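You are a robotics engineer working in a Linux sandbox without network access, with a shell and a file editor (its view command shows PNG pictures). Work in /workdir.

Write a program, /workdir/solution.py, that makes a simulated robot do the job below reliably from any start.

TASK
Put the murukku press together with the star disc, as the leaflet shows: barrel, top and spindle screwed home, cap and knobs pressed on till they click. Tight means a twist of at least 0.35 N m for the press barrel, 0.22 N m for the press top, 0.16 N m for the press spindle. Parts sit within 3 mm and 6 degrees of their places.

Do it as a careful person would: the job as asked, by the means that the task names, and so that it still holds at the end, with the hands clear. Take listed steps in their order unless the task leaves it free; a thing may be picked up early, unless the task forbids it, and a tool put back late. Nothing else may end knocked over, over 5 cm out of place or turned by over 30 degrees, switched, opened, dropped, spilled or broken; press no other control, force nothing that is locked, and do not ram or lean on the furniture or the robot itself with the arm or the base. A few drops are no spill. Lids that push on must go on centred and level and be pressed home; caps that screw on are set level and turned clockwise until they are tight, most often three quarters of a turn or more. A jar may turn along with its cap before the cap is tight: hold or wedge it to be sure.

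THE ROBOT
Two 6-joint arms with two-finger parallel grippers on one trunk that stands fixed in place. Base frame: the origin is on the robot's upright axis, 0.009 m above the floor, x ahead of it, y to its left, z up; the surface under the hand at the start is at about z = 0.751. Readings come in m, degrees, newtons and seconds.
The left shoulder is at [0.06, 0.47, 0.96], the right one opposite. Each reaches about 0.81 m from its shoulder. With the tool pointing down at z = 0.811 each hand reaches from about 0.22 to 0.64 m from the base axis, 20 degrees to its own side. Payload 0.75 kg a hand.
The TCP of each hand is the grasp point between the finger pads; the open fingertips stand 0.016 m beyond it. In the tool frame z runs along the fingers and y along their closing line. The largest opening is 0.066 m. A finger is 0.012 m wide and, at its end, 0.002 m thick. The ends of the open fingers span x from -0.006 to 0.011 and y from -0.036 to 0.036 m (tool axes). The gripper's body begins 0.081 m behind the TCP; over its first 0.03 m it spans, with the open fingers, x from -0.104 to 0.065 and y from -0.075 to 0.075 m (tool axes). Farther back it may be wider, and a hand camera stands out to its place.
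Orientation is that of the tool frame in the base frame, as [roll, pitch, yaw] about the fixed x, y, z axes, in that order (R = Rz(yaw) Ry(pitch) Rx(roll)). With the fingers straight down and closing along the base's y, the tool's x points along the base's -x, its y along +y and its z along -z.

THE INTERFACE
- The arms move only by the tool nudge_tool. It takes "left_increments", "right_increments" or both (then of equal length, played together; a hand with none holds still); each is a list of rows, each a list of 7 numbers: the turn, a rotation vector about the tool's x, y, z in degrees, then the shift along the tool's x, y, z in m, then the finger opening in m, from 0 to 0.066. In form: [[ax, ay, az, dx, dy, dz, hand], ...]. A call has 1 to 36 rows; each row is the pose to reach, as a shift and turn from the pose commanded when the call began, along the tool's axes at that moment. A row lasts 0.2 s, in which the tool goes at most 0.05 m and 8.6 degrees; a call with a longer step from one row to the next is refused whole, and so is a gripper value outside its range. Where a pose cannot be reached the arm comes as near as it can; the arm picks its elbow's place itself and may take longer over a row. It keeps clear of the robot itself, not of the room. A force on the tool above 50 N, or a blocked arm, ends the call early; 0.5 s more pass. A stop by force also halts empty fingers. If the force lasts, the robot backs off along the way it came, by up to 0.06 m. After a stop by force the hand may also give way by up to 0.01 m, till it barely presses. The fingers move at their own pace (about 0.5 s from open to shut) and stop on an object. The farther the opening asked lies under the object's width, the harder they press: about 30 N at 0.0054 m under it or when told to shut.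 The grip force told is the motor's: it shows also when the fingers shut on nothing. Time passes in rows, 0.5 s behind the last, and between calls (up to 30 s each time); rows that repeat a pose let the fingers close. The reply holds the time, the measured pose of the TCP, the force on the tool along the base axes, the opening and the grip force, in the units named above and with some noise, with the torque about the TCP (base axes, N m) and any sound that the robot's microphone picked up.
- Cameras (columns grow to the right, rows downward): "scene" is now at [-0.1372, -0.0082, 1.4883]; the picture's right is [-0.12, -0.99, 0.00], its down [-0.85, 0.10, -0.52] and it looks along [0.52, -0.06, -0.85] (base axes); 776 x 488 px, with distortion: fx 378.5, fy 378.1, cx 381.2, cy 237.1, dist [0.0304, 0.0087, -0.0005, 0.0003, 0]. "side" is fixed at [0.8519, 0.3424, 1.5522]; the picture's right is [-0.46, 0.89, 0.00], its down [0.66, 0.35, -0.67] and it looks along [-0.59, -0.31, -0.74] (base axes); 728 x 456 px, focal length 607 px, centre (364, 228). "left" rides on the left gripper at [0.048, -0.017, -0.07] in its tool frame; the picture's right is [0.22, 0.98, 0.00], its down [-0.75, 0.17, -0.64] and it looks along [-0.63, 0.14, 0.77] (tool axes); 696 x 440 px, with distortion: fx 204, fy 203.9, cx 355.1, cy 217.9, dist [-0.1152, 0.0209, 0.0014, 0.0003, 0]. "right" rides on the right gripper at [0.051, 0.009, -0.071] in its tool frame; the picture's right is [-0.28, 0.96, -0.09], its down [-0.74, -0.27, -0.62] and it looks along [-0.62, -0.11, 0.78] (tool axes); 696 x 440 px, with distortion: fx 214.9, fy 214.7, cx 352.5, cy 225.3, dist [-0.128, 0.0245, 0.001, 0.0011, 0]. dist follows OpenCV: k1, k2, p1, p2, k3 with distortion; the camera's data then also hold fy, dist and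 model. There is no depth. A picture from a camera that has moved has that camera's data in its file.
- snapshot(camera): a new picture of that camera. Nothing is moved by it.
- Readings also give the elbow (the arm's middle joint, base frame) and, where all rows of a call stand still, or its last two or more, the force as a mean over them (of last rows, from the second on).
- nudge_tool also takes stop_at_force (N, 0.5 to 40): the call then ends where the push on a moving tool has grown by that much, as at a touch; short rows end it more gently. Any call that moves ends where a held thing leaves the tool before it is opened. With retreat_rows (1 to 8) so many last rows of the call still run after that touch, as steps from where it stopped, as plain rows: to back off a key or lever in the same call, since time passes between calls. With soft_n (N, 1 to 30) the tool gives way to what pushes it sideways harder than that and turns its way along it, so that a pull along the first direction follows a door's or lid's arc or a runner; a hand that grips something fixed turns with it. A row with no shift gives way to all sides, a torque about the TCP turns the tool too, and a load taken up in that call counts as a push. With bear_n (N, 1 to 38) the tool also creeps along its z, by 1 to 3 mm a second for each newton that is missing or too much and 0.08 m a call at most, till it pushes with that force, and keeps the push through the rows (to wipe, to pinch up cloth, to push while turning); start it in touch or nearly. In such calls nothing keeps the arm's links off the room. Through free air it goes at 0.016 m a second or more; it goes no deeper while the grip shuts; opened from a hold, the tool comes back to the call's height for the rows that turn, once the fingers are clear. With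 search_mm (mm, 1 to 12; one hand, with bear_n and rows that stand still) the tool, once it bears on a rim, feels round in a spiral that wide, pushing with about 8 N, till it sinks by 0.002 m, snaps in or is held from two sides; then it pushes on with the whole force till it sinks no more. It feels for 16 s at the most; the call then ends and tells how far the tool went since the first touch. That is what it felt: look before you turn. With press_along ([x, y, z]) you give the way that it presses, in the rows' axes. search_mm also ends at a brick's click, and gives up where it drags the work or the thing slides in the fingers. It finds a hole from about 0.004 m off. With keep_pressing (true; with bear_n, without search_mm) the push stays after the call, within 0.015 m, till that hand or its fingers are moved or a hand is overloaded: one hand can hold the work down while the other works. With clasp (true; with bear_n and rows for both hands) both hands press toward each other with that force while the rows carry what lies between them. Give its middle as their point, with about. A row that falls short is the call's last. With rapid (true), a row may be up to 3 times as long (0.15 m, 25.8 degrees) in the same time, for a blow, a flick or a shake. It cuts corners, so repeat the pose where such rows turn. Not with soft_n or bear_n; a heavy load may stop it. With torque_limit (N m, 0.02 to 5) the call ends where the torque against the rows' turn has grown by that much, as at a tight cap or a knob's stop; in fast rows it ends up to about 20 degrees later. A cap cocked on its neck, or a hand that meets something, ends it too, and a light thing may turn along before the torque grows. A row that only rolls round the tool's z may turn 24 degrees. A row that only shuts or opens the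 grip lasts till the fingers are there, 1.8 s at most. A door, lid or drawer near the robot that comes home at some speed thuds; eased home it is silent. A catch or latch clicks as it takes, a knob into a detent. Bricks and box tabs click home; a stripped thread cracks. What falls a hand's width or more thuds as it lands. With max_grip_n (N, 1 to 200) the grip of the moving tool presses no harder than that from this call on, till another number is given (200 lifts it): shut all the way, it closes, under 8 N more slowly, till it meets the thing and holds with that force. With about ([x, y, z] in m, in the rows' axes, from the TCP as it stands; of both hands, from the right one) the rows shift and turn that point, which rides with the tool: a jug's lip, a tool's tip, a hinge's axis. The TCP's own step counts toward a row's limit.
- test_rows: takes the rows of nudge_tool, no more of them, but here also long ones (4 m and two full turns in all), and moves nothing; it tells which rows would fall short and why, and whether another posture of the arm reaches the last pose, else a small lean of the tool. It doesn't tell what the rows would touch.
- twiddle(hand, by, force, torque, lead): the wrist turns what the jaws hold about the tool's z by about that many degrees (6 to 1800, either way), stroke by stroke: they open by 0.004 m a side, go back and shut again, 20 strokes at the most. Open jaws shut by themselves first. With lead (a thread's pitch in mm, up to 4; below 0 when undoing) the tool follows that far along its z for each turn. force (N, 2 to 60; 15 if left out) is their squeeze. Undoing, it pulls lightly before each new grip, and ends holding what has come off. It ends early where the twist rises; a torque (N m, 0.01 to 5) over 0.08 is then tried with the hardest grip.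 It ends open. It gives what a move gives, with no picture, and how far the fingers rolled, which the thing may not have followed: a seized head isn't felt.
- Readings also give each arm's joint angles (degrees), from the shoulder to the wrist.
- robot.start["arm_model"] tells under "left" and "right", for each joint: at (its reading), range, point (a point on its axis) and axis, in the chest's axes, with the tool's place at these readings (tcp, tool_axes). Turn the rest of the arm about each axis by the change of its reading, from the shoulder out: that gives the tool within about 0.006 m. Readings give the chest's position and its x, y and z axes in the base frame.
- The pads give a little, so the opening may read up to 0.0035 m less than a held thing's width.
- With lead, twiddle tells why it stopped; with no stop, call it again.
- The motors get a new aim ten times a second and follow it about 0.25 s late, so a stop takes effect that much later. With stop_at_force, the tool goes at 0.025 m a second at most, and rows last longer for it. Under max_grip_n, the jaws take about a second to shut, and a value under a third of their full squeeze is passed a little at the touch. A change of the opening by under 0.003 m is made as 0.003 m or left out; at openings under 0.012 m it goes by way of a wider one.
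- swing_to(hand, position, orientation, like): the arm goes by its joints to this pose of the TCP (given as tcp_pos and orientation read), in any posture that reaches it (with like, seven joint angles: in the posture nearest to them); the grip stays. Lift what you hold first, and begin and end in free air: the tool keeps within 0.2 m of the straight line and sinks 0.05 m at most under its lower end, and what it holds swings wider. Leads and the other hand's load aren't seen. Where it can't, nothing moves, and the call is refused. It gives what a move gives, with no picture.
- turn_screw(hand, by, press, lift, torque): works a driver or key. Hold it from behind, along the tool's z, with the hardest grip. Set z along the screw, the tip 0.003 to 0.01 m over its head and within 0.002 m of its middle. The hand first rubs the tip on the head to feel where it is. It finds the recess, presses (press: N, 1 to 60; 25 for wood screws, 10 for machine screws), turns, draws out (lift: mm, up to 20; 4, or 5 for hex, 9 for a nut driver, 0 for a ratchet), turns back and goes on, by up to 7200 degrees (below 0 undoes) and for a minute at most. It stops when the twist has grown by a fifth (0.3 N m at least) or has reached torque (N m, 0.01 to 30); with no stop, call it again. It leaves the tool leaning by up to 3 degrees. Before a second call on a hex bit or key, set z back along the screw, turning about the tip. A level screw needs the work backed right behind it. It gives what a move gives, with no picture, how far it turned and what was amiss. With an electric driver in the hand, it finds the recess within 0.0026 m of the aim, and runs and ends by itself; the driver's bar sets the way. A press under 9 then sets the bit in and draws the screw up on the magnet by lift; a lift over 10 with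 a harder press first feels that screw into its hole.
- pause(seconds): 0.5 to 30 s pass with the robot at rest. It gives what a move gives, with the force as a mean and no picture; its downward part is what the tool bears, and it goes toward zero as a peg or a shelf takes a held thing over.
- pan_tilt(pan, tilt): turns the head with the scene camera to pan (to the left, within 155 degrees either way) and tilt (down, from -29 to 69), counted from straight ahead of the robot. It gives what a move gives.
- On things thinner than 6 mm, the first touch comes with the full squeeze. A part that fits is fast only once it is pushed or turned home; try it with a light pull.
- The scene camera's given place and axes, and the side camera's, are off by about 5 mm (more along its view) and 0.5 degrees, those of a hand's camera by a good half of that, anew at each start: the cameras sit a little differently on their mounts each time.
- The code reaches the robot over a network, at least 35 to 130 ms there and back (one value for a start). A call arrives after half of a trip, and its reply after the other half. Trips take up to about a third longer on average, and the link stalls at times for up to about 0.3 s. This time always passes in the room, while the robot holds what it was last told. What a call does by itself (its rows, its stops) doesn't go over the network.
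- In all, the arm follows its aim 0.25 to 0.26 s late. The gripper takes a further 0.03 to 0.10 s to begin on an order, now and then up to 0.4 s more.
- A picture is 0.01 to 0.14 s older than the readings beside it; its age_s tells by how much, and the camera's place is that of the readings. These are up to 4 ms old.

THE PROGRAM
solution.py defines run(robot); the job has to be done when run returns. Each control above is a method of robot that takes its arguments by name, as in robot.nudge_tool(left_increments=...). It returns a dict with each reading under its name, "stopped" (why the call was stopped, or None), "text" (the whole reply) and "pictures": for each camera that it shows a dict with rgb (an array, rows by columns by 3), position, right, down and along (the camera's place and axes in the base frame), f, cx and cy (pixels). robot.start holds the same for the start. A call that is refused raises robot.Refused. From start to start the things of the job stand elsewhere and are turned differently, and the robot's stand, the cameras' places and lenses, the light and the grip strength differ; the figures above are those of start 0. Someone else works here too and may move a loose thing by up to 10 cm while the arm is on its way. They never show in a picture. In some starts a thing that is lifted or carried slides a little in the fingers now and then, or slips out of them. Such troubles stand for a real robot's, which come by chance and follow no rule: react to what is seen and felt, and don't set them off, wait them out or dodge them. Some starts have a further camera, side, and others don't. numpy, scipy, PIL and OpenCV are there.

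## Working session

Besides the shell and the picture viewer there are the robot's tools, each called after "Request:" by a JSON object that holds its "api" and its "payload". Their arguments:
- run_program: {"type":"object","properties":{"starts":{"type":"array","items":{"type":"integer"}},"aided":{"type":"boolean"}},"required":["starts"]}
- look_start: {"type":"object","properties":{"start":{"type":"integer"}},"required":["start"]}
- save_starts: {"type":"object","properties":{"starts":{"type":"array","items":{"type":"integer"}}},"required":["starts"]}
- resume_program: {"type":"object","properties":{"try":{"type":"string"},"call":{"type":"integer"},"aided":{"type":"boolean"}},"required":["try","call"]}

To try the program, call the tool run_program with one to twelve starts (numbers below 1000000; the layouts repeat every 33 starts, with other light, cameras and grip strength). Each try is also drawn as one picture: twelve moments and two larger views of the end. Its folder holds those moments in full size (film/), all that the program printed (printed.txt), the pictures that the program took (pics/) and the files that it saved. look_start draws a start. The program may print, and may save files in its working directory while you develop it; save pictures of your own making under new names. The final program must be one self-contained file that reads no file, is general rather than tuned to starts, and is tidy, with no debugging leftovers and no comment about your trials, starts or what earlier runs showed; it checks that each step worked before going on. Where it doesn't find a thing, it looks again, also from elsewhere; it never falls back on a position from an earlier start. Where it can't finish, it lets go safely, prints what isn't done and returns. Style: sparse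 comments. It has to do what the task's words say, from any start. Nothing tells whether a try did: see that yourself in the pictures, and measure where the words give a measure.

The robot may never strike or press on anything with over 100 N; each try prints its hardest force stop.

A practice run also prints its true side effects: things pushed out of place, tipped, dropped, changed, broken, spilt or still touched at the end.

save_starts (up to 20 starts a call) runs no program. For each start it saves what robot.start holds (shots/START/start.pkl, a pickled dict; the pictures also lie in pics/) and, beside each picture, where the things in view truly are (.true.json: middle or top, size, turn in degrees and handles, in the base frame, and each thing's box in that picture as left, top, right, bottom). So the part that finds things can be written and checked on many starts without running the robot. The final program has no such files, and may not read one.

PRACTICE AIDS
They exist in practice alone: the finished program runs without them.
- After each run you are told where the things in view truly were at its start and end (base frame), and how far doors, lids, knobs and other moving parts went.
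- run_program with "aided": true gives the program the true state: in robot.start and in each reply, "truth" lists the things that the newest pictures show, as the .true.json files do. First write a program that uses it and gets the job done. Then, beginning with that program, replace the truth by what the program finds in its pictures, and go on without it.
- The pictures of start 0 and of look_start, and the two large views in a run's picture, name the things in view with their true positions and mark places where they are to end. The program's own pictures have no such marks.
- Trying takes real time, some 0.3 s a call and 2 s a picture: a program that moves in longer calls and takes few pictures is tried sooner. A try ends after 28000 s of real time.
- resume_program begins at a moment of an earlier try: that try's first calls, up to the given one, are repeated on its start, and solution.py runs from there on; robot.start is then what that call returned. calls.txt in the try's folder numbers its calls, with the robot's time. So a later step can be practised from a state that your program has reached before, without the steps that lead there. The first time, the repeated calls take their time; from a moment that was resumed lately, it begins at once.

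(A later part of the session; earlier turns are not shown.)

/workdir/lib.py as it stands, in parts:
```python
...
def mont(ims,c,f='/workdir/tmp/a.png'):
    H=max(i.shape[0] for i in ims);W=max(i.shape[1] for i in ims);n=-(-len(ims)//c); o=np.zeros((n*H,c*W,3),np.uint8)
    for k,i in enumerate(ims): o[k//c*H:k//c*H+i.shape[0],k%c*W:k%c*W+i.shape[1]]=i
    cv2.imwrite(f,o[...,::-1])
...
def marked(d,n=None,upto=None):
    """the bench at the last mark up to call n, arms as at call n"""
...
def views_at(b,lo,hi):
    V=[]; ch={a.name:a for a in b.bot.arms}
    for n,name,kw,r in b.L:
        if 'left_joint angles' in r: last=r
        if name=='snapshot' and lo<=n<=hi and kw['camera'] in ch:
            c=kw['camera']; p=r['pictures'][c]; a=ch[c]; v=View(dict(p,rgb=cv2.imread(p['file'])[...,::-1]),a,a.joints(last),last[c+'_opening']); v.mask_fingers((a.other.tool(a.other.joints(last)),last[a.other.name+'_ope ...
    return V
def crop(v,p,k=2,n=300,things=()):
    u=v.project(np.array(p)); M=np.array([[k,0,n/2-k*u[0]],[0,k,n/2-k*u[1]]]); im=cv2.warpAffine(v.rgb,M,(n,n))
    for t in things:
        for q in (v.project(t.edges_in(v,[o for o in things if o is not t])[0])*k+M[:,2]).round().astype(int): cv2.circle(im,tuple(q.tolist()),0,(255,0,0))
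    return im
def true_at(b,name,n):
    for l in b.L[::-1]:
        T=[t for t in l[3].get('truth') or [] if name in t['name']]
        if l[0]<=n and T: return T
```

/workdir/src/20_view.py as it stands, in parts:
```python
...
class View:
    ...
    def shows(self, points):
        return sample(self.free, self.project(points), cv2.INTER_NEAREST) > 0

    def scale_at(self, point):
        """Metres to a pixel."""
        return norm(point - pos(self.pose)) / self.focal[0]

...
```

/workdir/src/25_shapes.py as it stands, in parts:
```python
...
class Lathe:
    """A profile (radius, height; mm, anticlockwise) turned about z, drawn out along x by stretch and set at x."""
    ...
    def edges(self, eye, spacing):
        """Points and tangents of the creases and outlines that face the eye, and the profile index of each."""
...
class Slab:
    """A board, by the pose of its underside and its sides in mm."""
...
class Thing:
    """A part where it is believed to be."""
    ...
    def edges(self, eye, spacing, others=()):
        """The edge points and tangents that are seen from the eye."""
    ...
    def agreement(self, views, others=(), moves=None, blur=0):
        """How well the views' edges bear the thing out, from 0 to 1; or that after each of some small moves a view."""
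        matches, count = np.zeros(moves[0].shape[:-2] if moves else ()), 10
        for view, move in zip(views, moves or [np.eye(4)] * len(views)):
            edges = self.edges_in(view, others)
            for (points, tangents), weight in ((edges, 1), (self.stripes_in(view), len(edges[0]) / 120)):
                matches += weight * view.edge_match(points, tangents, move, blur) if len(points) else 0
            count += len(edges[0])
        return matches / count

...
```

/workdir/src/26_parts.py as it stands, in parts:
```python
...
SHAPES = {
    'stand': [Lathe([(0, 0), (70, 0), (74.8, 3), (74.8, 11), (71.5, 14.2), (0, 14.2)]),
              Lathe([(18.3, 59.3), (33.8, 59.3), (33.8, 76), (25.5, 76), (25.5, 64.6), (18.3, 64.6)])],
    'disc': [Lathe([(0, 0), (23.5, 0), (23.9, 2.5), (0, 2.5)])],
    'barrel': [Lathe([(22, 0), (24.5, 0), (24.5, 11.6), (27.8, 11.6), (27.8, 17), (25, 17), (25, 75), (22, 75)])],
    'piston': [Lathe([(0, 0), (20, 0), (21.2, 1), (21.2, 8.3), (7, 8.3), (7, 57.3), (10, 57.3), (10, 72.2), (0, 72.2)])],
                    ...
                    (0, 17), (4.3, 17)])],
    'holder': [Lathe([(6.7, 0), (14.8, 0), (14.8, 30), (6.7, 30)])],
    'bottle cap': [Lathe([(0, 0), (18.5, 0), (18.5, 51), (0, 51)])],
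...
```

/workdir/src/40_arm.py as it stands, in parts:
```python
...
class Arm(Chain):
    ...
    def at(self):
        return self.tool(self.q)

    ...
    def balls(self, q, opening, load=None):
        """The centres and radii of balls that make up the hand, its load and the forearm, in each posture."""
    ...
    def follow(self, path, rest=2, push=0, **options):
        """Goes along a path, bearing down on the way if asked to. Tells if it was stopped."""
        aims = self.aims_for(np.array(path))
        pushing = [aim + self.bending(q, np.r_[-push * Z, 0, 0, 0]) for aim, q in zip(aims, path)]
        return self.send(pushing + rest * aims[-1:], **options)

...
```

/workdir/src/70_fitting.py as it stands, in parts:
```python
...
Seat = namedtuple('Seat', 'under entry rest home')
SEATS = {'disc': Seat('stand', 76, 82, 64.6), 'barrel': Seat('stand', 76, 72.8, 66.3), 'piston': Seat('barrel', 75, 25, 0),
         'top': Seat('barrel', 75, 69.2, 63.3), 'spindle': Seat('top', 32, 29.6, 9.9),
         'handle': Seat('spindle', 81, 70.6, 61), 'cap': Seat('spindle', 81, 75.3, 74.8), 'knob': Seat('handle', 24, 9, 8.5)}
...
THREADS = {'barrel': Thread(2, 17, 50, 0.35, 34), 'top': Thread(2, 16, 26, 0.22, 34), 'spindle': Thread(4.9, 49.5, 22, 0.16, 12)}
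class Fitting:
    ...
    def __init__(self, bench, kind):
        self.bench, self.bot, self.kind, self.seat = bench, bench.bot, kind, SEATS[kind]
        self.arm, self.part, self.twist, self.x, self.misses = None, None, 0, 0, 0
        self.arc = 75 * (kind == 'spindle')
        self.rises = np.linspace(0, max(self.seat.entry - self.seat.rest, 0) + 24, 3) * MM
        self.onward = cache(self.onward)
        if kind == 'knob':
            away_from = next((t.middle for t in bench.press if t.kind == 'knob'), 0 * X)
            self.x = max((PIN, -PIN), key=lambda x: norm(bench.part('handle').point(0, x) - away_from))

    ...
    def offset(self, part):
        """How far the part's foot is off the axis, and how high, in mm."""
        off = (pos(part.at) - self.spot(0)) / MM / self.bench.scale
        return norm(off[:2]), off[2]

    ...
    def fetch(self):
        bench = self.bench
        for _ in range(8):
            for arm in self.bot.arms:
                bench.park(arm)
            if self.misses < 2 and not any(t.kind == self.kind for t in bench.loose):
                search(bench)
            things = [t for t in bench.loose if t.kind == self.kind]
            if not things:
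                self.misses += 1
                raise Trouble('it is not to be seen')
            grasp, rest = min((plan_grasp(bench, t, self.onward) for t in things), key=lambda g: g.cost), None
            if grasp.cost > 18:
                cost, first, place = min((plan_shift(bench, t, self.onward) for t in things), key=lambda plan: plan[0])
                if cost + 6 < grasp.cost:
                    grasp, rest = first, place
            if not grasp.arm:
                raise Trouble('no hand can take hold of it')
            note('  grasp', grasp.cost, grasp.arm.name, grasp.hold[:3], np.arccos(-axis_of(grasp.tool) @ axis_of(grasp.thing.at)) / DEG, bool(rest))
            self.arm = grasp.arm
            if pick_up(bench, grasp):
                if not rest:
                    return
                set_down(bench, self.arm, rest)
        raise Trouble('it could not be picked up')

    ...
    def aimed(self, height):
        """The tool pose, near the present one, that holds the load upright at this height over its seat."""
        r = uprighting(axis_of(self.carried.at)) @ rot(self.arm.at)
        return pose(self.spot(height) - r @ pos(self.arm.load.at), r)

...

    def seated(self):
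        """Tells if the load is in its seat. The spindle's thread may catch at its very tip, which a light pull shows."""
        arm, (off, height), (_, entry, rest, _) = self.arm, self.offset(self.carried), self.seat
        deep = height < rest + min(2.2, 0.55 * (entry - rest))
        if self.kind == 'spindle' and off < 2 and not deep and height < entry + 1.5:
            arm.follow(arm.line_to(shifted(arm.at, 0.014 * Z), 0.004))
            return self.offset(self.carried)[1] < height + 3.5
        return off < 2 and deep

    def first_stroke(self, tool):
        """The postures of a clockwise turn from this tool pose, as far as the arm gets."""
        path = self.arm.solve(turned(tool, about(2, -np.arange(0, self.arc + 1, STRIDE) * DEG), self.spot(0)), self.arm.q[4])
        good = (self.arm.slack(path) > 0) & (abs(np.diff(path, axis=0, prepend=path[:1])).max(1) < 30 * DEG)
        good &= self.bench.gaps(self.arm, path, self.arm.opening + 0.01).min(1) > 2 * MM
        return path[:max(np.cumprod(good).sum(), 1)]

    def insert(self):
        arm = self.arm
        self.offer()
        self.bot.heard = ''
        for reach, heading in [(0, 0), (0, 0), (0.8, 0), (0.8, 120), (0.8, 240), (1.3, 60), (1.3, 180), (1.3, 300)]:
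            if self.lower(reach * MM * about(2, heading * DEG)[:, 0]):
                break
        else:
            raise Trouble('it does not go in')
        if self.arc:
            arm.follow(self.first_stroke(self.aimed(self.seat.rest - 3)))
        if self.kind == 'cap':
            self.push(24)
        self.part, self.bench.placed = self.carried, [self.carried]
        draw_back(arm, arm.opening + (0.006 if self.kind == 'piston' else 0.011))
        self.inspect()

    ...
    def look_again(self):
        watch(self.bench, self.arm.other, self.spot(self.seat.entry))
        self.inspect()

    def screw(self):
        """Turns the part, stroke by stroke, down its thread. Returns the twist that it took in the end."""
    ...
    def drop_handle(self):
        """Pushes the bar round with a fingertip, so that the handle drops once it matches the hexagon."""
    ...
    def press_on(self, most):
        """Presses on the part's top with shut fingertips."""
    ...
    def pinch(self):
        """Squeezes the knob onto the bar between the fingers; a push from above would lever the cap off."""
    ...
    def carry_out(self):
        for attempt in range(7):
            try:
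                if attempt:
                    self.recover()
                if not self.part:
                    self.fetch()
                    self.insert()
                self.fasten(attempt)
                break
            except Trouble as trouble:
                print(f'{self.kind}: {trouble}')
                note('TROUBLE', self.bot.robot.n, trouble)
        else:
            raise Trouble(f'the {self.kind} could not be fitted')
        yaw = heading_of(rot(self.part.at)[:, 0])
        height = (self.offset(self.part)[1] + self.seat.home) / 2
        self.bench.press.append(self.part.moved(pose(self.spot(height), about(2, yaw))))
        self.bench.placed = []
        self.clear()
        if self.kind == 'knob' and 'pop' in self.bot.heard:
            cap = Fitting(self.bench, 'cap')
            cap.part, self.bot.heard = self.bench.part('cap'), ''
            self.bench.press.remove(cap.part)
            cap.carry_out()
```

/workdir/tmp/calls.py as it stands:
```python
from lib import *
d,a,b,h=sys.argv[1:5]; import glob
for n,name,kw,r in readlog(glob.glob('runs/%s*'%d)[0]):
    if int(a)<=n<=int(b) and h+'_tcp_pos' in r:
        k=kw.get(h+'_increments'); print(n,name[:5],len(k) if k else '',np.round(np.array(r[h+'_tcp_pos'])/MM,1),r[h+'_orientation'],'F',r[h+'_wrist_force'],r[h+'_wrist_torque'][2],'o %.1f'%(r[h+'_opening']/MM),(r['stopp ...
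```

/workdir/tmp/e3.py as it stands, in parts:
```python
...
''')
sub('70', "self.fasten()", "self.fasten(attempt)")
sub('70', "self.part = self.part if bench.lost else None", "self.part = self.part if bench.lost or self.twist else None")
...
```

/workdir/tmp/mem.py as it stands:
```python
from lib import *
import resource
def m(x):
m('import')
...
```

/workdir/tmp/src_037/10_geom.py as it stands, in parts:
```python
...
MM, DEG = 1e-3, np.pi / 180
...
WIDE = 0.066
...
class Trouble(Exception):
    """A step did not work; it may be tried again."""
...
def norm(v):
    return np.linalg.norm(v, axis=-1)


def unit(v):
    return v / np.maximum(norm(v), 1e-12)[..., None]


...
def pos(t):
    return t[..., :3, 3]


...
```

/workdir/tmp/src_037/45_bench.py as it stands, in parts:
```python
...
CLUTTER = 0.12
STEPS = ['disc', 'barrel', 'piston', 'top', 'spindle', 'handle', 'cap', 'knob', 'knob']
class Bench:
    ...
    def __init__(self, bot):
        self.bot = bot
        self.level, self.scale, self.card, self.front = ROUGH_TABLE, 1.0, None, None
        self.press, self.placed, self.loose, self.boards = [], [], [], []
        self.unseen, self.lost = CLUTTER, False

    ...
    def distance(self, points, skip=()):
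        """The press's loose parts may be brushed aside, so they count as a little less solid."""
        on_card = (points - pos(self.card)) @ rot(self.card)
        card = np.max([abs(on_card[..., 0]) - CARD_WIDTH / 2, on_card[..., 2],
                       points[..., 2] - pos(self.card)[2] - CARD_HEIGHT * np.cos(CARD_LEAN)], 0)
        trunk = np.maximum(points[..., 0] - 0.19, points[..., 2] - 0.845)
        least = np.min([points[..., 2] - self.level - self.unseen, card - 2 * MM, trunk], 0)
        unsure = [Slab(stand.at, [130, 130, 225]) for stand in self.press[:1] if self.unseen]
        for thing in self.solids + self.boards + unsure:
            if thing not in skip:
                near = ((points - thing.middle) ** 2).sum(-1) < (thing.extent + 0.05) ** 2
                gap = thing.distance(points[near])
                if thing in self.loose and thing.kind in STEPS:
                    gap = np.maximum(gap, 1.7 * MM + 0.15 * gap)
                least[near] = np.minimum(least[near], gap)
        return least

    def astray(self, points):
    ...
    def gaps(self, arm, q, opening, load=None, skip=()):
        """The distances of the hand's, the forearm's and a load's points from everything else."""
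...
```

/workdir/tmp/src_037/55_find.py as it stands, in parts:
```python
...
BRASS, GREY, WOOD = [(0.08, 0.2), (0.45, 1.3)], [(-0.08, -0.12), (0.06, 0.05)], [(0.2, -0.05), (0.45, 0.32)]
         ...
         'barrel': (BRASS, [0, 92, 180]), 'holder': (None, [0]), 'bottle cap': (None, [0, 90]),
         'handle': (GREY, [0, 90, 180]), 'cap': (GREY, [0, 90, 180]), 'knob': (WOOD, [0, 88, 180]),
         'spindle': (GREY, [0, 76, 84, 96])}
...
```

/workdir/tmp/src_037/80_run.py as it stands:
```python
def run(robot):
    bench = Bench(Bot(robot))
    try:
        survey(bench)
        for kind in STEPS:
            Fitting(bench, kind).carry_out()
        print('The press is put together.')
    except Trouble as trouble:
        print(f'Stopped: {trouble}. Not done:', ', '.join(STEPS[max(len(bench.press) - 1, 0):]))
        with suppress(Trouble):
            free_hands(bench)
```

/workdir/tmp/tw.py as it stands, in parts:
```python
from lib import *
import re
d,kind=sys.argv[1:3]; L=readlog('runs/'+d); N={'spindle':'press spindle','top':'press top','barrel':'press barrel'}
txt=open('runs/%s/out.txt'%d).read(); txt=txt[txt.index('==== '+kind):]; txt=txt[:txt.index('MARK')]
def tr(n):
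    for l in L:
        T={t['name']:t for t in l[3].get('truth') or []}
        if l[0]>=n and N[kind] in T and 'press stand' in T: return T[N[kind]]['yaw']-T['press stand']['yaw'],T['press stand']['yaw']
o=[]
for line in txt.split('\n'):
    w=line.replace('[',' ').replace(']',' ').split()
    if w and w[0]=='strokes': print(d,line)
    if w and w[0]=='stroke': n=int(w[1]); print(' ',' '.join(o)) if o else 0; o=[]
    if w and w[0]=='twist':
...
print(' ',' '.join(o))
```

```bash
cd /workdir && cat lib.py dev/main.py dev/rec.py mk.sh show tmp/ed.py tmp/mem.py; ls runs | tail -15
```

```text
import glob as _g, pickle, time, sys, os
for _f in sorted(_g.glob('/workdir/src/[0-9]*.py')): exec(compile(open(_f).read(), _f, 'exec'))
np.set_printoptions(precision=2,suppress=True,linewidth=200)
from tmp.tab import load as truth_of
def readlog(dir):
    L=[]; f=open(dir+'/log.pkl','rb')
    while True:
        try: L.append(pickle.load(f))
        except EOFError: break
    files={c:sorted(_g.glob(f'{dir}/pics/*_{c}.png'),key=lambda x:int(os.path.basename(x).split('_')[0])) for c in('left','right','scene','side')}
    for l in L:
        for c,p in l[3]['pictures'].items(): p['file']=files[c].pop(0) if files[c] else None
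    return L
def logviews(L,ch):
    V=[]
    for n,name,kw,r in L:
        if 'left_joint angles' in r: last=r
        for c,p in r['pictures'].items():
            if name=='start': continue
            k=ch.get(c); v=View(dict(p,rgb=cv2.imread(p['file'])[...,::-1]),k,k and k.joints(last),k and last[c+'_opening']); v.n=n; v.truth=r.get('truth'); v.file=p['file']; V.append(v)
    return V
def mont(ims,c,f='/workdir/tmp/a.png'):
    H=max(i.shape[0] for i in ims);W=max(i.shape[1] for i in ims);n=-(-len(ims)//c); o=np.zeros((n*H,c*W,3),np.uint8)
    for k,i in enumerate(ims): o[k//c*H:k//c*H+i.shape[0],k%c*W:k%c*W+i.shape[1]]=i
    cv2.imwrite(f,o[...,::-1])
def surveyed(dir):
    """calibrated survey views, cached"""
    L=readlog(dir); st=L[0][3]; ch={n:Chain(st,n) for n in('left','right')}
    V=logviews(L,ch); V=V[:29]; f=dir+'/cal.pkl'
    if not os.path.exists(f):
        card=find_card(V[0])[0]; r=calibrate(V,list(ch.values()),card); pickle.dump((card,r,[v.pose for v in V],{n:c.errors for n,c in ch.items()}),open(f,'wb'))
    card,r,P,E=pickle.load(open(f,'rb'))
    for v,p in zip(V,P): v.pose=p
    for n in ch: ch[n].errors=E[n]
    for v in V[1:]: v.mask_fingers()
    return V,ch,card_through(r[0],card),r
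NAMES={'press stand':'stand','star disc':'disc','pinhole disc':'disc','ribbon disc':'disc','press piston':'piston','cross handle':'handle','press barrel':'barrel','press top':'top','press spindle':'spindle','spindle cap':'cap','wooden knob':'knob','disc board':'tray','spindle board':'board'}
def trues(st):
    o={}
    for t in truth_of(st):
        if t['name'] in NAMES: o.setdefault(NAMES[t['name']],[]).append(t)
    return o
NOTES=[]
def note(*a): NOTES.append(a)
def draw(im,proj,things,eye,col=(255,0,0),sp=.001):
    for t in things:
        for u in proj(t.edges(eye(t),sp)[0]).round().astype(int):
            if 0<=u[1]<im.shape[0] and 0<=u[0]<im.shape[1]: im[u[1],u[0]]=col
class FR:
    Refused=KeyError; n=0
    def __init__(s,st): s.start=st
def marked(d,n=None,upto=None):
    """the bench at the last mark up to call n, arms as at call n"""
    L=readlog('runs/'+d); st=dict(L[0][3]); n=n or L[-1][0]
    for c,p in st['pictures'].items(): p['rgb']=cv2.imread(p['file'])[...,::-1]
    m=max(k for k in (int(f.split('_')[-1][:-4]) for f in _g.glob('runs/%s/mark_*.pkl'%d)) if k<=n); S=pickle.load(open('runs/%s/mark_%d.pkl'%(d,m),'rb'))
    b=Bench(Bot(FR(st))); b.level,b.scale,b.card,b.front=S[2:6]; b.unseen=0; b.L=L
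    b.press,b.loose=[[Thing(*t) for t in l] for l in S[6:8]]; b.boards=[Slab(*x) for x in S[8]]
    b.bot.reply=dict([l[3] for l in L if l[0]<=n and 'left_joint angles' in l[3]][-1])
    for a,e in zip(b.bot.arms,S[9]):
        vars(a.eye).update(e.pop('eye')); vars(a).update(e); a.q=a.joints(b.bot.reply)
        def sw(g,a=a): a.q=g
        a.swing=sw; a.grip=lambda o,a=a:b.bot.reply.__setitem__(a.name+'_opening',o)
    return b
def views_at(b,lo,hi):
    V=[]; ch={a.name:a for a in b.bot.arms}
    for n,name,kw,r in b.L:
        if 'left_joint angles' in r: last=r
        if name=='snapshot' and lo<=n<=hi and kw['camera'] in ch:
            c=kw['camera']; p=r['pictures'][c]; a=ch[c]; v=View(dict(p,rgb=cv2.imread(p['file'])[...,::-1]),a,a.joints(last),last[c+'_opening']); v.mask_fingers((a.other.tool(a.other.joints(last)),last[a.other.name+'_opening'])); v.n=n; v.truth=r.get('truth'); V.append(v)
    return V
def crop(v,p,k=2,n=300,things=()):
    u=v.project(np.array(p)); M=np.array([[k,0,n/2-k*u[0]],[0,k,n/2-k*u[1]]]); im=cv2.warpAffine(v.rgb,M,(n,n))
    for t in things:
        for q in (v.project(t.edges_in(v,[o for o in things if o is not t])[0])*k+M[:,2]).round().astype(int): cv2.circle(im,tuple(q.tolist()),0,(255,0,0))
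    return im
def true_at(b,name,n):
    for l in b.L[::-1]:
        T=[t for t in l[3].get('truth') or [] if name in t['name']]
        if l[0]<=n and T: return T

_B = []
_N = {'stand': 'press stand', 'disc': 'star disc', 'piston': 'press piston', 'handle': 'cross handle', 'barrel': 'press barrel', 'top': 'press top', 'spindle': 'press spindle', 'cap': 'spindle cap', 'knob': 'wooden knob'}
def note(*a):
    b = _B[0]; T = b.bot.robot.truth; x = []
    if T and a[0].strip() in ('load', 'INSPECT', 'TIGHT', 'TROUBLE', 'stroke'):
        st = [t for t in T if t['name'] == 'press stand']; k = STEPS[min(len(b.press) - 1, 8)]; ps = [t for t in T if t['name'] == _N[k]]
        if st and ps:
            p = max(ps, key=lambda t: t['centre'][2]); x = ['T', np.int32(np.round((np.array(p['centre']) - st[0]['centre']) / MM)), 'y%d t%d' % (p['yaw'], p['tilt']), 'S', np.int32(np.round(np.array(st[0]['centre'][:2]) / MM)), 'y%d' % st[0]['yaw']]
    say(*[np.round(v, 1) if isinstance(v, np.ndarray) else v for v in a], *x)
def _key(r): return 'mark_%d_%d_%d.pkl' % (r['clock'], r['left_tcp_pos'][2] * 1e3, r['right_tcp_pos'][2] * 1e3)
def mark(b, name):
    r = b.bot.call('pause', seconds=.5); tt = lambda l: [(t.kind, t.at, t.scale) for t in l]
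    _pk.dump((r['clock'], r['left_tcp_pos'] + r['right_tcp_pos'], b.level, b.scale, b.card, b.front, tt(b.press), tt(b.loose), [(x.at, x.half * 2 / MM) for x in b.boards],
              [{k: getattr(a, k) for k in ('errors', 'aim', 'bias', 'going', 'asked', 'white', 'parked')} | {'eye': vars(a.eye) | {'chain': None}} for a in b.bot.arms],
              {k: b.bot.robot.start[k] for k in ('arm_model', 'pictures', 'chest position')}), open('mark_%d.pkl' % b.bot.robot.n, 'wb'))
def restore(robot):
    import glob
    S = [_pk.load(open(f, 'rb')) for f in glob.glob('/workdir/runs/%s*/mark_*.pkl' % open('/workdir/tmp/from').read().strip())]; r = robot.start
    S = min(S, key=lambda s: abs(s[0] - r['clock']) + 1e3 * norm(np.subtract(s[1], r['left_tcp_pos'] + r['right_tcp_pos']))); say('resumed', S[0], r['clock'])
    r.update(S[-1]); b = Bench(Bot(robot)); b.level, b.scale, b.card, b.front = S[2:6]; b.unseen = 0
    b.press, b.loose = [[Thing(*t) for t in l] for l in S[6:8]]; b.boards = [Slab(*x) for x in S[8]]
    for a, d in zip(b.bot.arms, S[9]): vars(a.eye).update(d.pop('eye')); vars(a).update(d)
    return b
_T0 = _time.time()
cv2.setNumThreads(1)
import fcntl as _fc
_relief, _loose, _lock = relief_of, find_loose, []
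def relief_of(*a):
    try:
        _lock.clear(); _lock.append(open('/workdir/src/' + ('10_geom.py', '15_hand.py', '20_view.py')[_os.getpid() % 3])); _fc.flock(_lock[0], _fc.LOCK_EX)
    except OSError as e: say('nolock', e)
    return _relief(*a)
def find_loose(*a):
    r = _loose(*a); _lock.clear(); a[1].grain = None; say('FOUND', r, a[0].bot.robot.n); return r
def run(robot):
    robot = Rec(robot)
    try:
        if robot.start['clock'] > 1: bench = restore(robot); _B.append(bench)
        else: bench = Bench(Bot(robot)); _B.append(bench); survey(bench); mark(bench, 'survey')
        for kind in STEPS[len(bench.press) - 1:]:
            say('====', kind); Fitting(bench, kind).carry_out(); mark(bench, kind)
        say('ALL DONE')
    except Exception:
        say(*[l for l in _tb.format_exc().split('\n') if '~' not in l and '^' not in l][-5:])

import pickle as _pk, os as _os, traceback as _tb, time as _time
np.set_printoptions(precision=2, suppress=True, linewidth=220)
class Rec:
    def __init__(s, robot):
        s._r = robot; s.Refused = robot.Refused; s.start = dict(robot.start); s.n = 0; s.f = open('log.pkl', 'wb'); s.truth = {}
        s._log('start', {}, s.start)
    def _log(s, name, kw, rep):
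        r = dict(rep); r['pictures'] = {c: {k: v for k, v in p.items() if k != 'rgb'} for c, p in (rep.get('pictures') or {}).items()}
        if rep.get('truth'): s.truth = rep['truth']
        _pk.dump((s.n, name, kw, r), s.f); s.f.flush()
    def __getattr__(s, name):
        def f(**kw):
            assert s.n < 1400; s.n += 1; rep = getattr(s._r, name)(**kw); s._log(name, kw, rep); return rep
        return f
_out = open('out.txt', 'w')
def _fmt(x): return "%.3g" % x if isinstance(x, (float, np.floating)) else "(" + " ".join(map(_fmt, x)) + ")" if isinstance(x, (tuple, list)) else str(x)
def say(*a): print(*map(_fmt, a), file=_out, flush=True)
#!/bin/sh
cd /workdir && cat src/[0-9]*.py dev/rec.py "$@" > solution.py && python -m py_compile solution.py
#!/bin/sh
# show RUN[_startN] [pattern to drop]
d=/workdir/runs/$1; [ -d $d ] || d="$d*"
for f in $d/out.txt; do echo "## $f"; grep -v "${2:-likeliest 0\|   press\|   at \|   grip\|watch\|fits}" $f | sed 's/  */ /g'; done
import re
def sub(f,a,b,n=1):
    f=[x for x in __import__('glob').glob('/workdir/src/%s*'%f)][0] if f[0].isdigit() else f
    s=open(f).read(); assert s.count(a)>=1,('missing',a); assert n==0 or s.count(a)==n,('count',s.count(a),a); open(f,'w').write(s.replace(a,b))
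def fun(f,name,new):
    """replace a def (function or method) by new text"""
    f=[x for x in __import__('glob').glob('/workdir/src/%s*'%f)][0]
    s=open(f).read(); m=re.search(r'^( *)def %s\(.*\n(?:(?:\1 +.*)?\n)*'%name,s,re.M); assert m,name
    old=m.group(0); tail=old[len(old.rstrip('\n')):]
    open(f,'w').write(s.replace(old,new.strip('\n')+tail if new else ''))
from lib import *
import resource
def m(x):
m('import')
L=readlog('runs/026_start1'); st=L[0][3]; ch={n:Chain(st,n) for n in('left','right')}
V=logviews(L,ch)[:29]; m('views')
card=find_card(V[0])[0]; m('card')
r=calibrate(V,list(ch.values()),card); m('cal')
b=Bench(None); b.card=card_through(r[0],card); b.unseen=0
for c in ch.values(): balance_white(V[1:],c,b.card)
rel=relief_of(b,V[1:]); m('relief')
find_fixtures(b,rel,V[1:]); m('fix')
find_loose(b,rel,V[1:]); m('loose')
035_start17
036_start0
036_start17
037_start16
037_start6
038_start10
038_start11
038_start12
038_start2
038_start3
038_start4
038_start5
038_start7
038_start8
038_start9
```

```bash
cd /workdir && ./py tmp/calls.py 038_start9 102 124 right | cut -c1-220; cat tmp/pics.py; ls runs/038_start9/pics | sed -n 28,50p | tr '\n' ' '
```

```text
102 nudge  [ 300.  -500.6 1080.5] [-180.0, 0.2, -179.8] F [7.0, 0.7, 5.4] -0.01 o 66.0  
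103 swing  [ 300.  -500.7 1080.5] [-180.0, 0.2, -179.8] F [6.3, -0.3, 5.5] -0.01 o 66.0  
104 swing  [ 300.  -500.7 1080.5] [-180.0, 0.2, -179.8] F [6.3, -0.4, 4.4] -0.02 o 66.0  
105 nudge 2 [ 300.  -500.7 1080.5] [-180.0, 0.2, -179.8] F [6.9, -0.4, 5.2] 0.03 o 66.0  
106 swing  [ 447.2 -136.   849.6] [106.0, -30.9, 139.4] F [1.5, 1.8, 2.8] -0.1 o 66.0  
107 swing  [446.6 -68.5 839.8] [106.3, -31.2, 139.3] F [-8.9, -12.8, 7.5] 0.21 o 65.8  
108 pause  [446.2 -65.9 838.6] [106.4, -31.2, 139.3] F [-5.9, -5.8, 4.3] 0.07 o 66.0  
111 nudge  [446.2 -65.9 838.6] [106.4, -31.2, 139.3] F [-5.9, -5.5, 4.0] 0.1 o 66.0  
114 nudge  [446.2 -65.9 838.6] [106.4, -31.2, 139.3] F [-6.3, -5.8, 4.1] 0.1 o 66.0  
115 nudge  [446.2 -65.9 838.6] [106.4, -31.2, 139.3] F [-4.9, -5.6, 3.5] 0.1 o 66.0  
116 nudge  [446.2 -65.8 838.6] [106.4, -31.2, 139.3] F [-6.4, -6.4, 5.1] 0.14 o 66.0  
117 swing  [446.2 -65.8 838.6] [106.4, -31.2, 139.3] F [-6.8, -6.1, 4.3] 0.12 o 66.0  
118 pause  [446.2 -65.8 838.6] [106.4, -31.2, 139.3] F [-6.1, -5.9, 4.0] 0.12 o 66.0  
121 swing  [ 300.1 -500.5 1079.7] [179.9, -0.2, 180.0] F [0.1, 1.1, -6.2] 0.0 o 66.0  
122 swing  [ 300.  -500.5 1080. ] [179.9, -0.2, -179.9] F [0.1, 0.4, -6.1] -0.02 o 66.0  
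123 pause  [ 300.  -500.5 1080. ] [179.9, -0.2, -179.9] F [0.6, 0.6, -5.3] -0.04 o 66.0  
124 nudge  [ 300.  -500.5 1080. ] [179.9, -0.2, -179.9] F [1.9, 0.7, -5.8] 0.01 o 66.0  
from lib import *
import glob
L=readlog(sorted(glob.glob('runs/%s*'%sys.argv[1]))[0]); f=float(sys.argv[2]); ims=[]
for n in sys.argv[3:]:
    for l in L:
        if l[0]==int(n):
            for p in l[3]['pictures'].values(): ims.append(cv2.resize(cv2.imread(p['file'])[...,::-1],None,fx=f,fy=f,interpolation=cv2.INTER_AREA))
mont(ims,min(len(ims),2 if f>.55 else 3))
037_left.png 041_left.json 041_left.png 044_left.json 044_left.png 048_left.json 048_left.png 052_left.json 052_left.png 055_left.json 055_left.png 060_right.json 060_right.png 064_right.json 064_right.png 067_right.json 067_right.png 071_right.json 071_right.png 074_right.json 074_right.png 078_right.json 078_right.png 
```

```bash
cd /workdir && cat > tmp/c9.py <<'E'
from lib import *
b=marked('038_start9',109)
a=b.bot.arms[1]
print(a.q/DEG, pos(a.at), b.press[0].at[:3,3], b.scale)
g=b.gaps(a,a.q[None],WIDE)[0]; P,R=a.balls(a.q[None],WIDE); k=np.argsort(g)[:5]; print(g[k]/MM,P[0][k],R[k])
V=views_at(b,100,114)
mont([cv2.resize(v.rgb,None,fx=.9,fy=.9) for v in V[:4]],2); print([(v.n,v.chain.name) for v in V])
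for l in b.L:
    if 103<=l[0]<=110: print(l[0],l[1],{k:np.round(v,3) if k!='hand' and k!='camera' else v for k,v in l[2].items() if 'incre' not in k}, l[3].get('right_tcp_pos'), l[3].get('right_orientation'),l[3].get('right_wrist_force'))
print(true_at(b,'press stand',100),true_at(b,'press stand',110))
E
./py tmp/c9.py
```

```text
[ 40.2   39.25 113.94 -22.49 -50.78 132.51] [ 0.45 -0.07  0.84] [ 0.47 -0.01  0.75] 1.0082851995477426
[16.64 16.75 17.11 17.26 17.44] [[ 0.47 -0.05  0.86]
 [ 0.47 -0.05  0.86]
 [ 0.46 -0.06  0.87]
 [ 0.47 -0.05  0.86]
 [ 0.47 -0.05  0.87]] [0. 0. 0. 0. 0.]
[(109, 'left'), (110, 'right'), (112, 'left'), (113, 'right')]
103 swing_to {'hand': 'left', 'position': array([ 0.47, -0.01,  0.94]), 'orientation': array([178.41,  19.79, 124.66]), 'like': array([49.2 , 48.57,  0.  , 38.59,  0.52, 73.  , -5.93])} [0.3, -0.5007, 1.0805] [-180.0, 0.2, -179.8] [6.3, -0.3, 5.5]
104 swing_to {'hand': 'left', 'position': array([ 0.47, -0.01,  0.88]), 'orientation': array([178.47,  19.41, 124.83]), 'like': array([48.91, 49.84,  0.  , 48.46,  0.62, 62.24, -6.2 ])} [0.3, -0.5007, 1.0805] [-180.0, 0.2, -179.8] [6.3, -0.4, 4.4]
105 nudge_tool {'max_grip_n': np.int64(200)} [0.3, -0.5007, 1.0805] [-180.0, 0.2, -179.8] [6.9, -0.4, 5.2]
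106 swing_to {'hand': 'right', 'position': array([ 0.45, -0.14,  0.85]), 'orientation': array([105.48, -31.29, 139.9 ]), 'like': array([ 31.02,  33.93,   0.  , 123.95, -31.7 , -57.48, 133.96])} [0.4472, -0.136, 0.8496] [106.0, -30.9, 139.4] [1.5, 1.8, 2.8]
107 swing_to {'hand': 'right', 'position': array([ 0.45, -0.06,  0.84]), 'orientation': array([105.02, -30.89, 139.97]), 'like': array([ 40.31,  39.01,   0.  , 113.29, -22.17, -51.02, 132.14])} [0.4466, -0.0685, 0.8398] [106.3, -31.2, 139.3] [-8.9, -12.8, 7.5]
108 pause {'seconds': np.float64(0.5)} [0.4462, -0.0659, 0.8386] [106.4, -31.2, 139.3] [-5.9, -5.8, 4.3]
109 snapshot {'camera': 'left'} None None None
110 snapshot {'camera': 'right'} None None None
[{'name': 'press stand', 'centre': [0.47, -0.009, 0.791], 'size': [0.151, 0.151, 0.077], 'yaw': -98.0, 'tilt': 0, 'foot_top_z': [0.753, 0.83]}] [{'name': 'press stand', 'centre': [0.472, -0.008, 0.791], 'size': [0.151, 0.151, 0.077], 'yaw': -98.0, 'tilt': 0, 'foot_top_z': [0.753, 0.83]}]
```

View /workdir/tmp/a.png

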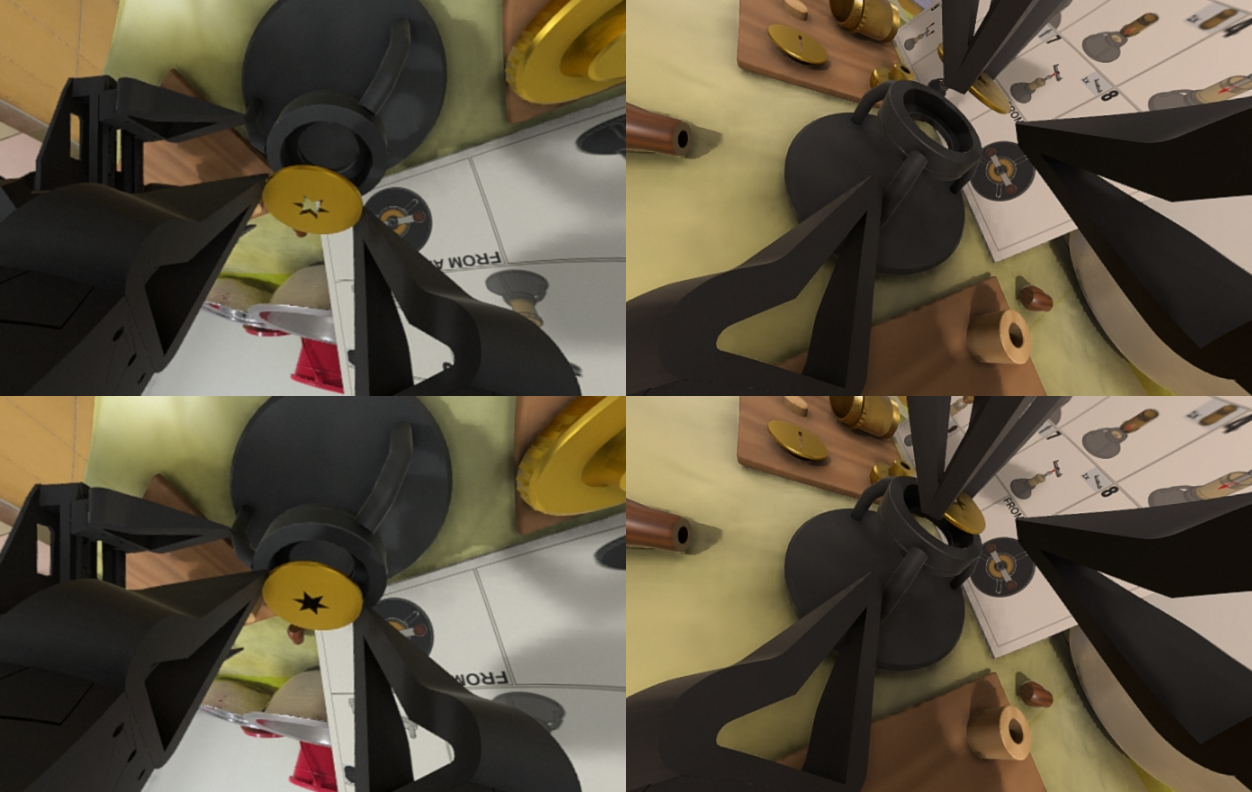

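```bash
cd /workdir && cat > tmp/c9.py <<'E'
from lib import *
b=marked('038_start9',109)
SHAPES['legs']=[Lathe([(0,14),(62,14),(60,45),(51,64),(34,72),(0,72)])]
V=views_at(b,5,110); s=b.press[0]
V=[v for v in V if v.shows(s.middle)]
V.sort(key=lambda v: unit(pos(v.pose)-s.middle)[2]+1.5*norm(pos(v.pose)-s.middle))
ims=[]
for v in V[:8]:
    v.rgb=np.uint8(255*(v.rgb/255.)**.55)
    ims.append(crop(v,s.middle,v.scale_at(s.middle)/0.00055,330,[Thing('legs',s.at,s.scale)]))
mont(ims,4)
E
./py tmp/c9.py
```

```text
(no output)
```

View /workdir/tmp/a.png

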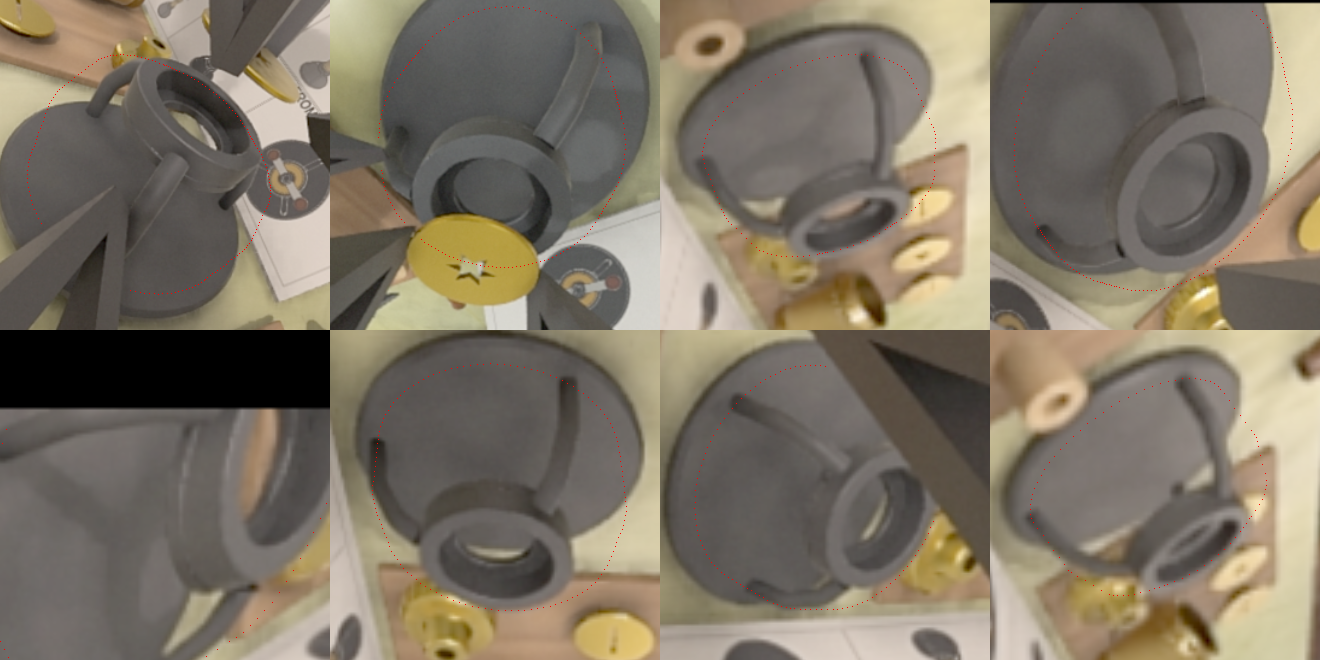

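```bash
cd /workdir && for s in 10 12 2; do awk '/==== spindle/{f=1} f' runs/038_start$s/out.txt | grep -v 'likeliest\|   press\|watch\|twist\|route' | sed 's/  */ /g' | head -26 | cut -c1-150; echo; done
```

```text
==== spindle
 grasp 1.2 right (55 22 4) 50 False
spindle 0.378
FOUND False 730
spindle 0.413
FOUND True 804
 grasp 1.22 right (55 22 4) 50 False
 at [-0.3 -0.1 -0.4]
 grip 0.027
 load 822 [ 0.7 1.6 23.2] 1.52 T [ 2 1 183] y-124 t2 S [485 62] y-125
 load 825 [0.4 0.7 6.8] 0.171 T [ 1 1 166] y-124 t0 S [485 62] y-125
 settled True [0.2 0.2 2.3]
 down [0.1 0.3 2.3] 0.8
 down [0.1 0.4 2.3] 0.1
 down [0.2 0.4 2.3] 1.5
 down [0.1 0.7 2.3] 1.6
 down [0.1 0.8 2.3] 0.5
 down [0.1 0.3 2.2] -0.6
 load 834 [-0.2 0.3 2.1] 0.646 T [ 0 0 162] y-126 t0 S [485 62] y-125
 load 837 [-0.4 -0.3 2.1] 0.277 T [ 0 0 162] y-126 t0 S [485 62] y-125
 settled True [-0.4 -0.1 1.7]
 down [0. 0.4 2. ] -3.7
 down [0.4 0.3 1.9] -3.7
 down [0.3 0.4 2. ] 0.9
 down [0.4 0.3 1.9] -1.7
 down [0.4 0.4 1.9] -0.8

==== spindle
 grasp 1.29 right (55 22 4) 50 False
 at [-0.3 -0. -0.3]
 grip -0.0818
 load 430 [-0.9 -0.5 23. ] 2.35 T [ 0 2 191] y-117 t1 S [427 39] y-123
 load 433 [-0.6 2. 7.8] 1.62 T [ -1 2 176] y-117 t1 S [427 39] y-123
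 settled False [0.4 1.2 3.1]
 down [ 0.2 -0. 1.3] -2
 down [ 0.3 -1. -1.3] -2
 down [ 0.3 -0.9 -1.3] 0.7
 down [ 0.6 -0.2 -1.2] 2.8
 load 449 [ 0.3 -1.1 -0.9] 1 T [ 1 0 166] y-115 t0 S [427 40] y-123
 load 453 [-0.5 2.9 10.9] 2.45 T [ -1 2 179] y-114 t2 S [427 39] y-123
 settled False [ 0.4 -0.5 0.9]
 down [ 0.5 -0.1 0. ] 2.5
 down [ 0.5 -0.1 -0.8] 3.3
 down [ 0.5 -0. -0.8] 2.6
 down [ 0.5 -0. -0.8] 3.3
 load 469 [ 0.1 -0.9 -0.9] 0.546 T [ 0 1 167] y-116 t0 S [427 39] y-123
 load 473 [ 0.2 3.1 10.7] 3.25 T [ 0 2 179] y-116 t3 S [427 39] y-123
 settled True [ 0.5 -0.1 2.7]
 down [ 1.5 -0.9 -0.7] -1.8
 down [ 2.3 -0.6 -0.4] -0.1
 down [ 2.7 -0.3 -0.5] 0.4
 load 482 [ 0.4 -1.1 -0.4] 1.39 T [ 0 0 166] y-117 t0 S [429 40] y-123
 load 486 [0.8 3.1 6.8] 1.96 T [ 0 2 175] y-116 t2 S [429 40] y-123

==== spindle
 grasp 0.907 right (55 22 4) 40 False
 at [ 0.6 0.6 -0.5]
 grip -0.0908
 load 489 [ 0.7 -1. 24.6] 1.1 T [ 1 -2 185] y-125 t1 S [433 33] y-82
 load 492 [0.3 1.3 7.5] 0.232 T [ 0 1 167] y-125 t1 S [433 33] y-82
 settled False [-0.9 0.4 2.9]
 down [ 0.2 -0.4 0.6] -0.4
 down [-0.2 0.5 -1.3] -0.4
 down [-0.2 0.7 -1.4] -3.1
 down [-0.3 0.7 -1.4] -0.6
 load 508 [-0.4 -0.5 -1.5] 0.541 T [ 0 0 158] y-127 t0 S [432 33] y-82
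 INSPECT 515 0.494 19.6 1.48e-06 0.325 T [ 0 0 157] y157 t0 S [433 33] y-82
 strokes left 142 24
 stroke 527 19.6 18 18 [ 0.7 -0. -0.6] -0.0647 20.2 False T [ 0 0 155] y22 t0 S [433 33] y-82
 stroke 535 17.6 18 18 [-0.2 -0.5 0.1] 0.185 20.4 False T [ 1 0 153] y-113 t0 S [432 33] y-82
 stroke 544 15.8 18 18 [-0.1 -0.5 0.6] 0.176 20.2 False T [ 0 0 152] y111 t0 S [432 33] y-82
 stroke 550 14 18 18 [-0.4 -0.6 0.9] 0.194 20.4 False T [ 1 0 150] y-23 t0 S [432 33] y-82
 stroke 556 11.9 18 18 [-0.6 -1.1 -1.2] 0.196 20.4 False T [ 0 0 148] y-160 t0 S [432 33] y-82
 stroke 562 10.3 18 18 [-0.1 -0.2 -1.2] 0.204 20.4 False T [ 0 0 146] y66 t0 S [432 33] y-82
 stroke 570 8.28 18 18 [-0.3 -0.7 1.5] 0.0772 20.4 False T [ 0 0 144] y-72 t0 S [432 33] y-82
 stroke 577 6.36 18 18 [ 0.1 -0.3 -1.3] 0.155 20.2 False T [ 1 0 142] y153 t0 S [432 33] y-82
 stroke 584 4.67 18 18 [ 0.3 -0.1 0.9] 0.237 20.4 False T [ 0 0 141] y17 t0 S [432 33] y-82
 stroke 590 2.56 18 18 [-0.3 -0.7 -2.1] 0.18 20.4 False T [ 0 0 139] y-119 t0 S [432 33] y-82
 stroke 596 0.865 8 8 [-0.6 1. 0.4] 0.26 20.4 False T [ 0 0 139] y-143 t0 S [432 33] y-82
 stroke 619 0.494 8 8 [-0.9 1.4 -0.7] 0.132 20.4 False T [ 0 0 139] y-146 t0 S [432 33] y-82
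```

```bash
cd /workdir && cat > tmp/e11.py <<'E'
from tmp.ed import *
sub('25', "len(edges[0]) / 120", "len(edges[0]) / 160")
sub('26', "    'holder':", "    'legs': [Lathe([(0, 14), (65, 14), (60, 45), (50, 63), (34, 72), (34, 60), (0, 60)])],\n    'holder':")
sub('45', '''        """The press's loose parts may be brushed aside, so they count as a little less solid."""''',
 '''        """The press's loose parts may be brushed aside and the stand's legs have gaps, so these count as less solid."""''')
sub('45', "        unsure = [Slab(stand.at, [130, 130, 225]) for stand in self.press[:1] if self.unseen]\n        for thing in self.solids + self.boards + unsure:",
 "        hull = [Slab(t.at, [130, 130, 225]) if self.unseen else Thing('legs', t.at, t.scale) for t in self.press[:1]]\n        for thing in self.solids + self.boards + hull:")
sub('45', """                if thing in self.loose and thing.kind in STEPS:
                    gap = np.maximum(gap, 1.7 * MM + 0.15 * gap)
""", """                if thing in self.loose and thing.kind in STEPS:
                    gap = np.maximum(gap, 1.7 * MM + 0.15 * gap)
                elif thing in hull and not self.unseen:
                    gap = np.maximum(gap, 1.7 * MM)
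""")
sub('55', "'handle': (GREY, [0, 90, 180])", "'handle': (GREY, [0, 90])")
sub('70', "Seat('top', 32, 29.6, 9.9)", "Seat('top', 34.3, 29.6, 9.9)")
fun('70', 'seated', '''
    def seated(self):
        """Tells if the load is in its seat. The spindle's thread may catch at its very tip."""
        (off, height), (_, entry, rest, _) = self.offset(self.carried), self.seat
        highest = entry + 1.5 if self.kind == 'spindle' else rest + min(2.2, 0.55 * (entry - rest))
        return height < highest and off < 1.8 + 0.3 * max(entry - height - 2.5, 0)
''')
sub('70', "arm.follow(self.first_stroke(self.aimed(self.seat.rest - 3)))", "arm.follow(self.first_stroke(self.aimed(self.offset(self.carried)[1] - 4)))")
sub('70', "self.arm, self.part, self.twist, self.x, self.misses = None, None, 0, 0, 0", "self.arm, self.part, self.twist, self.x, self.misses, self.rounds = None, None, 0, 0, 0, 0")
sub('70', """            if not grasp.arm:
                raise""", """            if not grasp.arm:
                bench.loose, self.misses = [t for t in bench.loose if t not in things], self.misses + 1
                raise""")
fun('70', 'fasten', '''
    def fasten(self):
        self.rounds += 1
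        if self.kind in THREADS:
            if not self.home or self.twist < THREADS[self.kind].tight:
                self.twist = self.screw()
                self.look_again()
            if self.twist < THREADS[self.kind].tight:
                if self.rounds < 2 or not self.home:
                    raise Trouble('it is not tight')
                self.bench.doubts.append(f'The {self.kind} is home, but was not felt to be tight.')
        elif self.kind == 'handle' and not self.home:
            self.drop_handle()
        elif self.kind in ('cap', 'knob') and 'snap' not in self.bot.heard:
            if self.kind == 'knob' and self.rounds % 3:
                self.pinch()
            else:
                self.press_on(min(38 + 6 * self.rounds, 60) if self.kind == 'cap' else 44)
            if 'snap' not in self.bot.heard:
                raise Trouble('it did not click')
        elif not self.home:
            self.press_on(6)
        if not self.home:
            raise Trouble('it does not sit in its place')
''')
sub('70', "self.fasten(attempt)", "self.fasten()")
sub('45', "self.unseen, self.lost = CLUTTER, False", "self.unseen, self.lost, self.doubts = CLUTTER, False, []")
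sub('80', "print('The press is put together.')", "print('The press is put together.', *bench.doubts)")
E
python tmp/e11.py 2>&1 || PYTHONPATH=. python tmp/e11.py; ./pushes 038_start5 cap | cut -c1-200 | head -50; ./py tmp/tw.py 038_start4 spindle | head -40 | cut -c1-220
```

```text
3:7(0,0,0.0) 7:9(-0,-0,-0.8) 11:13(-0,-0,-1.0) 15:16(-0,-0,-1.3) 24:22(-0,-1,-1.7) 
 INSPECT 1175 0.289 -0.142 0 0.507 T  0 0 172 y17 t0 S 453 -94 y-133
3:5(0,0,0.0) 7:2(-0,-1,-0.2) 11:6(-0,-1,-0.3) 15:13(-1,-1,-0.6) 19:13(-1,-1,-0.7) 23:17(-4,-4,-1.8) 
 INSPECT 1200 1.19 -1.78 0.601 0.482 T  0 0 172 y14 t0 S 453 -94 y-133
TROUBLE 1200 it did not click T  0 0 172 y14 t0 S 453 -94 y-133
 INSPECT 1216 0.948 -2.37 2.15 0.382 T  0 0 172 y14 t0 S 453 -94 y-133
3:6(0,0,0.0) 7:7(-1,-1,-0.3) 11:12(-1,-1,-0.4) 15:15(-1,-2,-1.0) 19:12(-2,-2,-0.9) 23:19(-2,-2,-1.1) 27:21(-2,-2,-1.2) 43:25(-4,-4,-2.2) 
 INSPECT 1240 0.916 -1.86 0 0.474 T  0 0 172 y14 t0 S 453 -94 y-133
TROUBLE 1240 it did not click T  0 0 172 y14 t0 S 453 -94 y-133
 INSPECT 1258 0.828 -2.46 1.53 0.392 T  0 0 172 y14 t0 S 453 -94 y-133
3:4(0,0,0.0) 7:18(-0,-0,-0.4) 11:19(-1,-1,-1.1) 15:17(-1,-1,-1.0) 19:21(-1,-1,-1.0) 23:26(-1,-1,-1.0) 27:29(-1,-1,-1.1) 45:35(-1,-2,-1.2) 
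 INSPECT 1284 0.704 -2.04 0 0.468 T  0 0 172 y23 t0 S 453 -94 y-133
TROUBLE 1284 it did not click T  0 0 172 y23 t0 S 453 -94 y-133
 INSPECT 1302 0.859 -2.38 1.56 0.387 T  0 0 172 y23 t0 S 453 -94 y-133
3:7(0,0,0.0) 7:7(-0,-0,-0.1) 11:8(-1,-1,-0.4) 15:14(-2,-1,-1.1) 19:13(-1,-2,-1.1) 23:15(-2,-2,-1.2) 27:27(-2,-2,-1.2) 47:28(-2,-2,-1.2) 
 INSPECT 1327 0.49 -1.85 0 0.571 T  0 0 171 y21 t0 S 453 -94 y-133
038_start4   strokes right 338 0
  -150/-57: -7 13 10 -151/-57: 16p7,h-3 16 -152/-57: 17 15 -153/-57: 23p12,h-7 25 -154/-57: 19 21 -155/-57: 20p12,h-12 -156/-57: 28 26 21 19p12,h-18
  -157/-57: 0 27 22 26p7,h-3 22 14 13 18p12,h-8 18 23 20 25p12,h-12 20 21 23 -158/-57: 21p12,h-18
```

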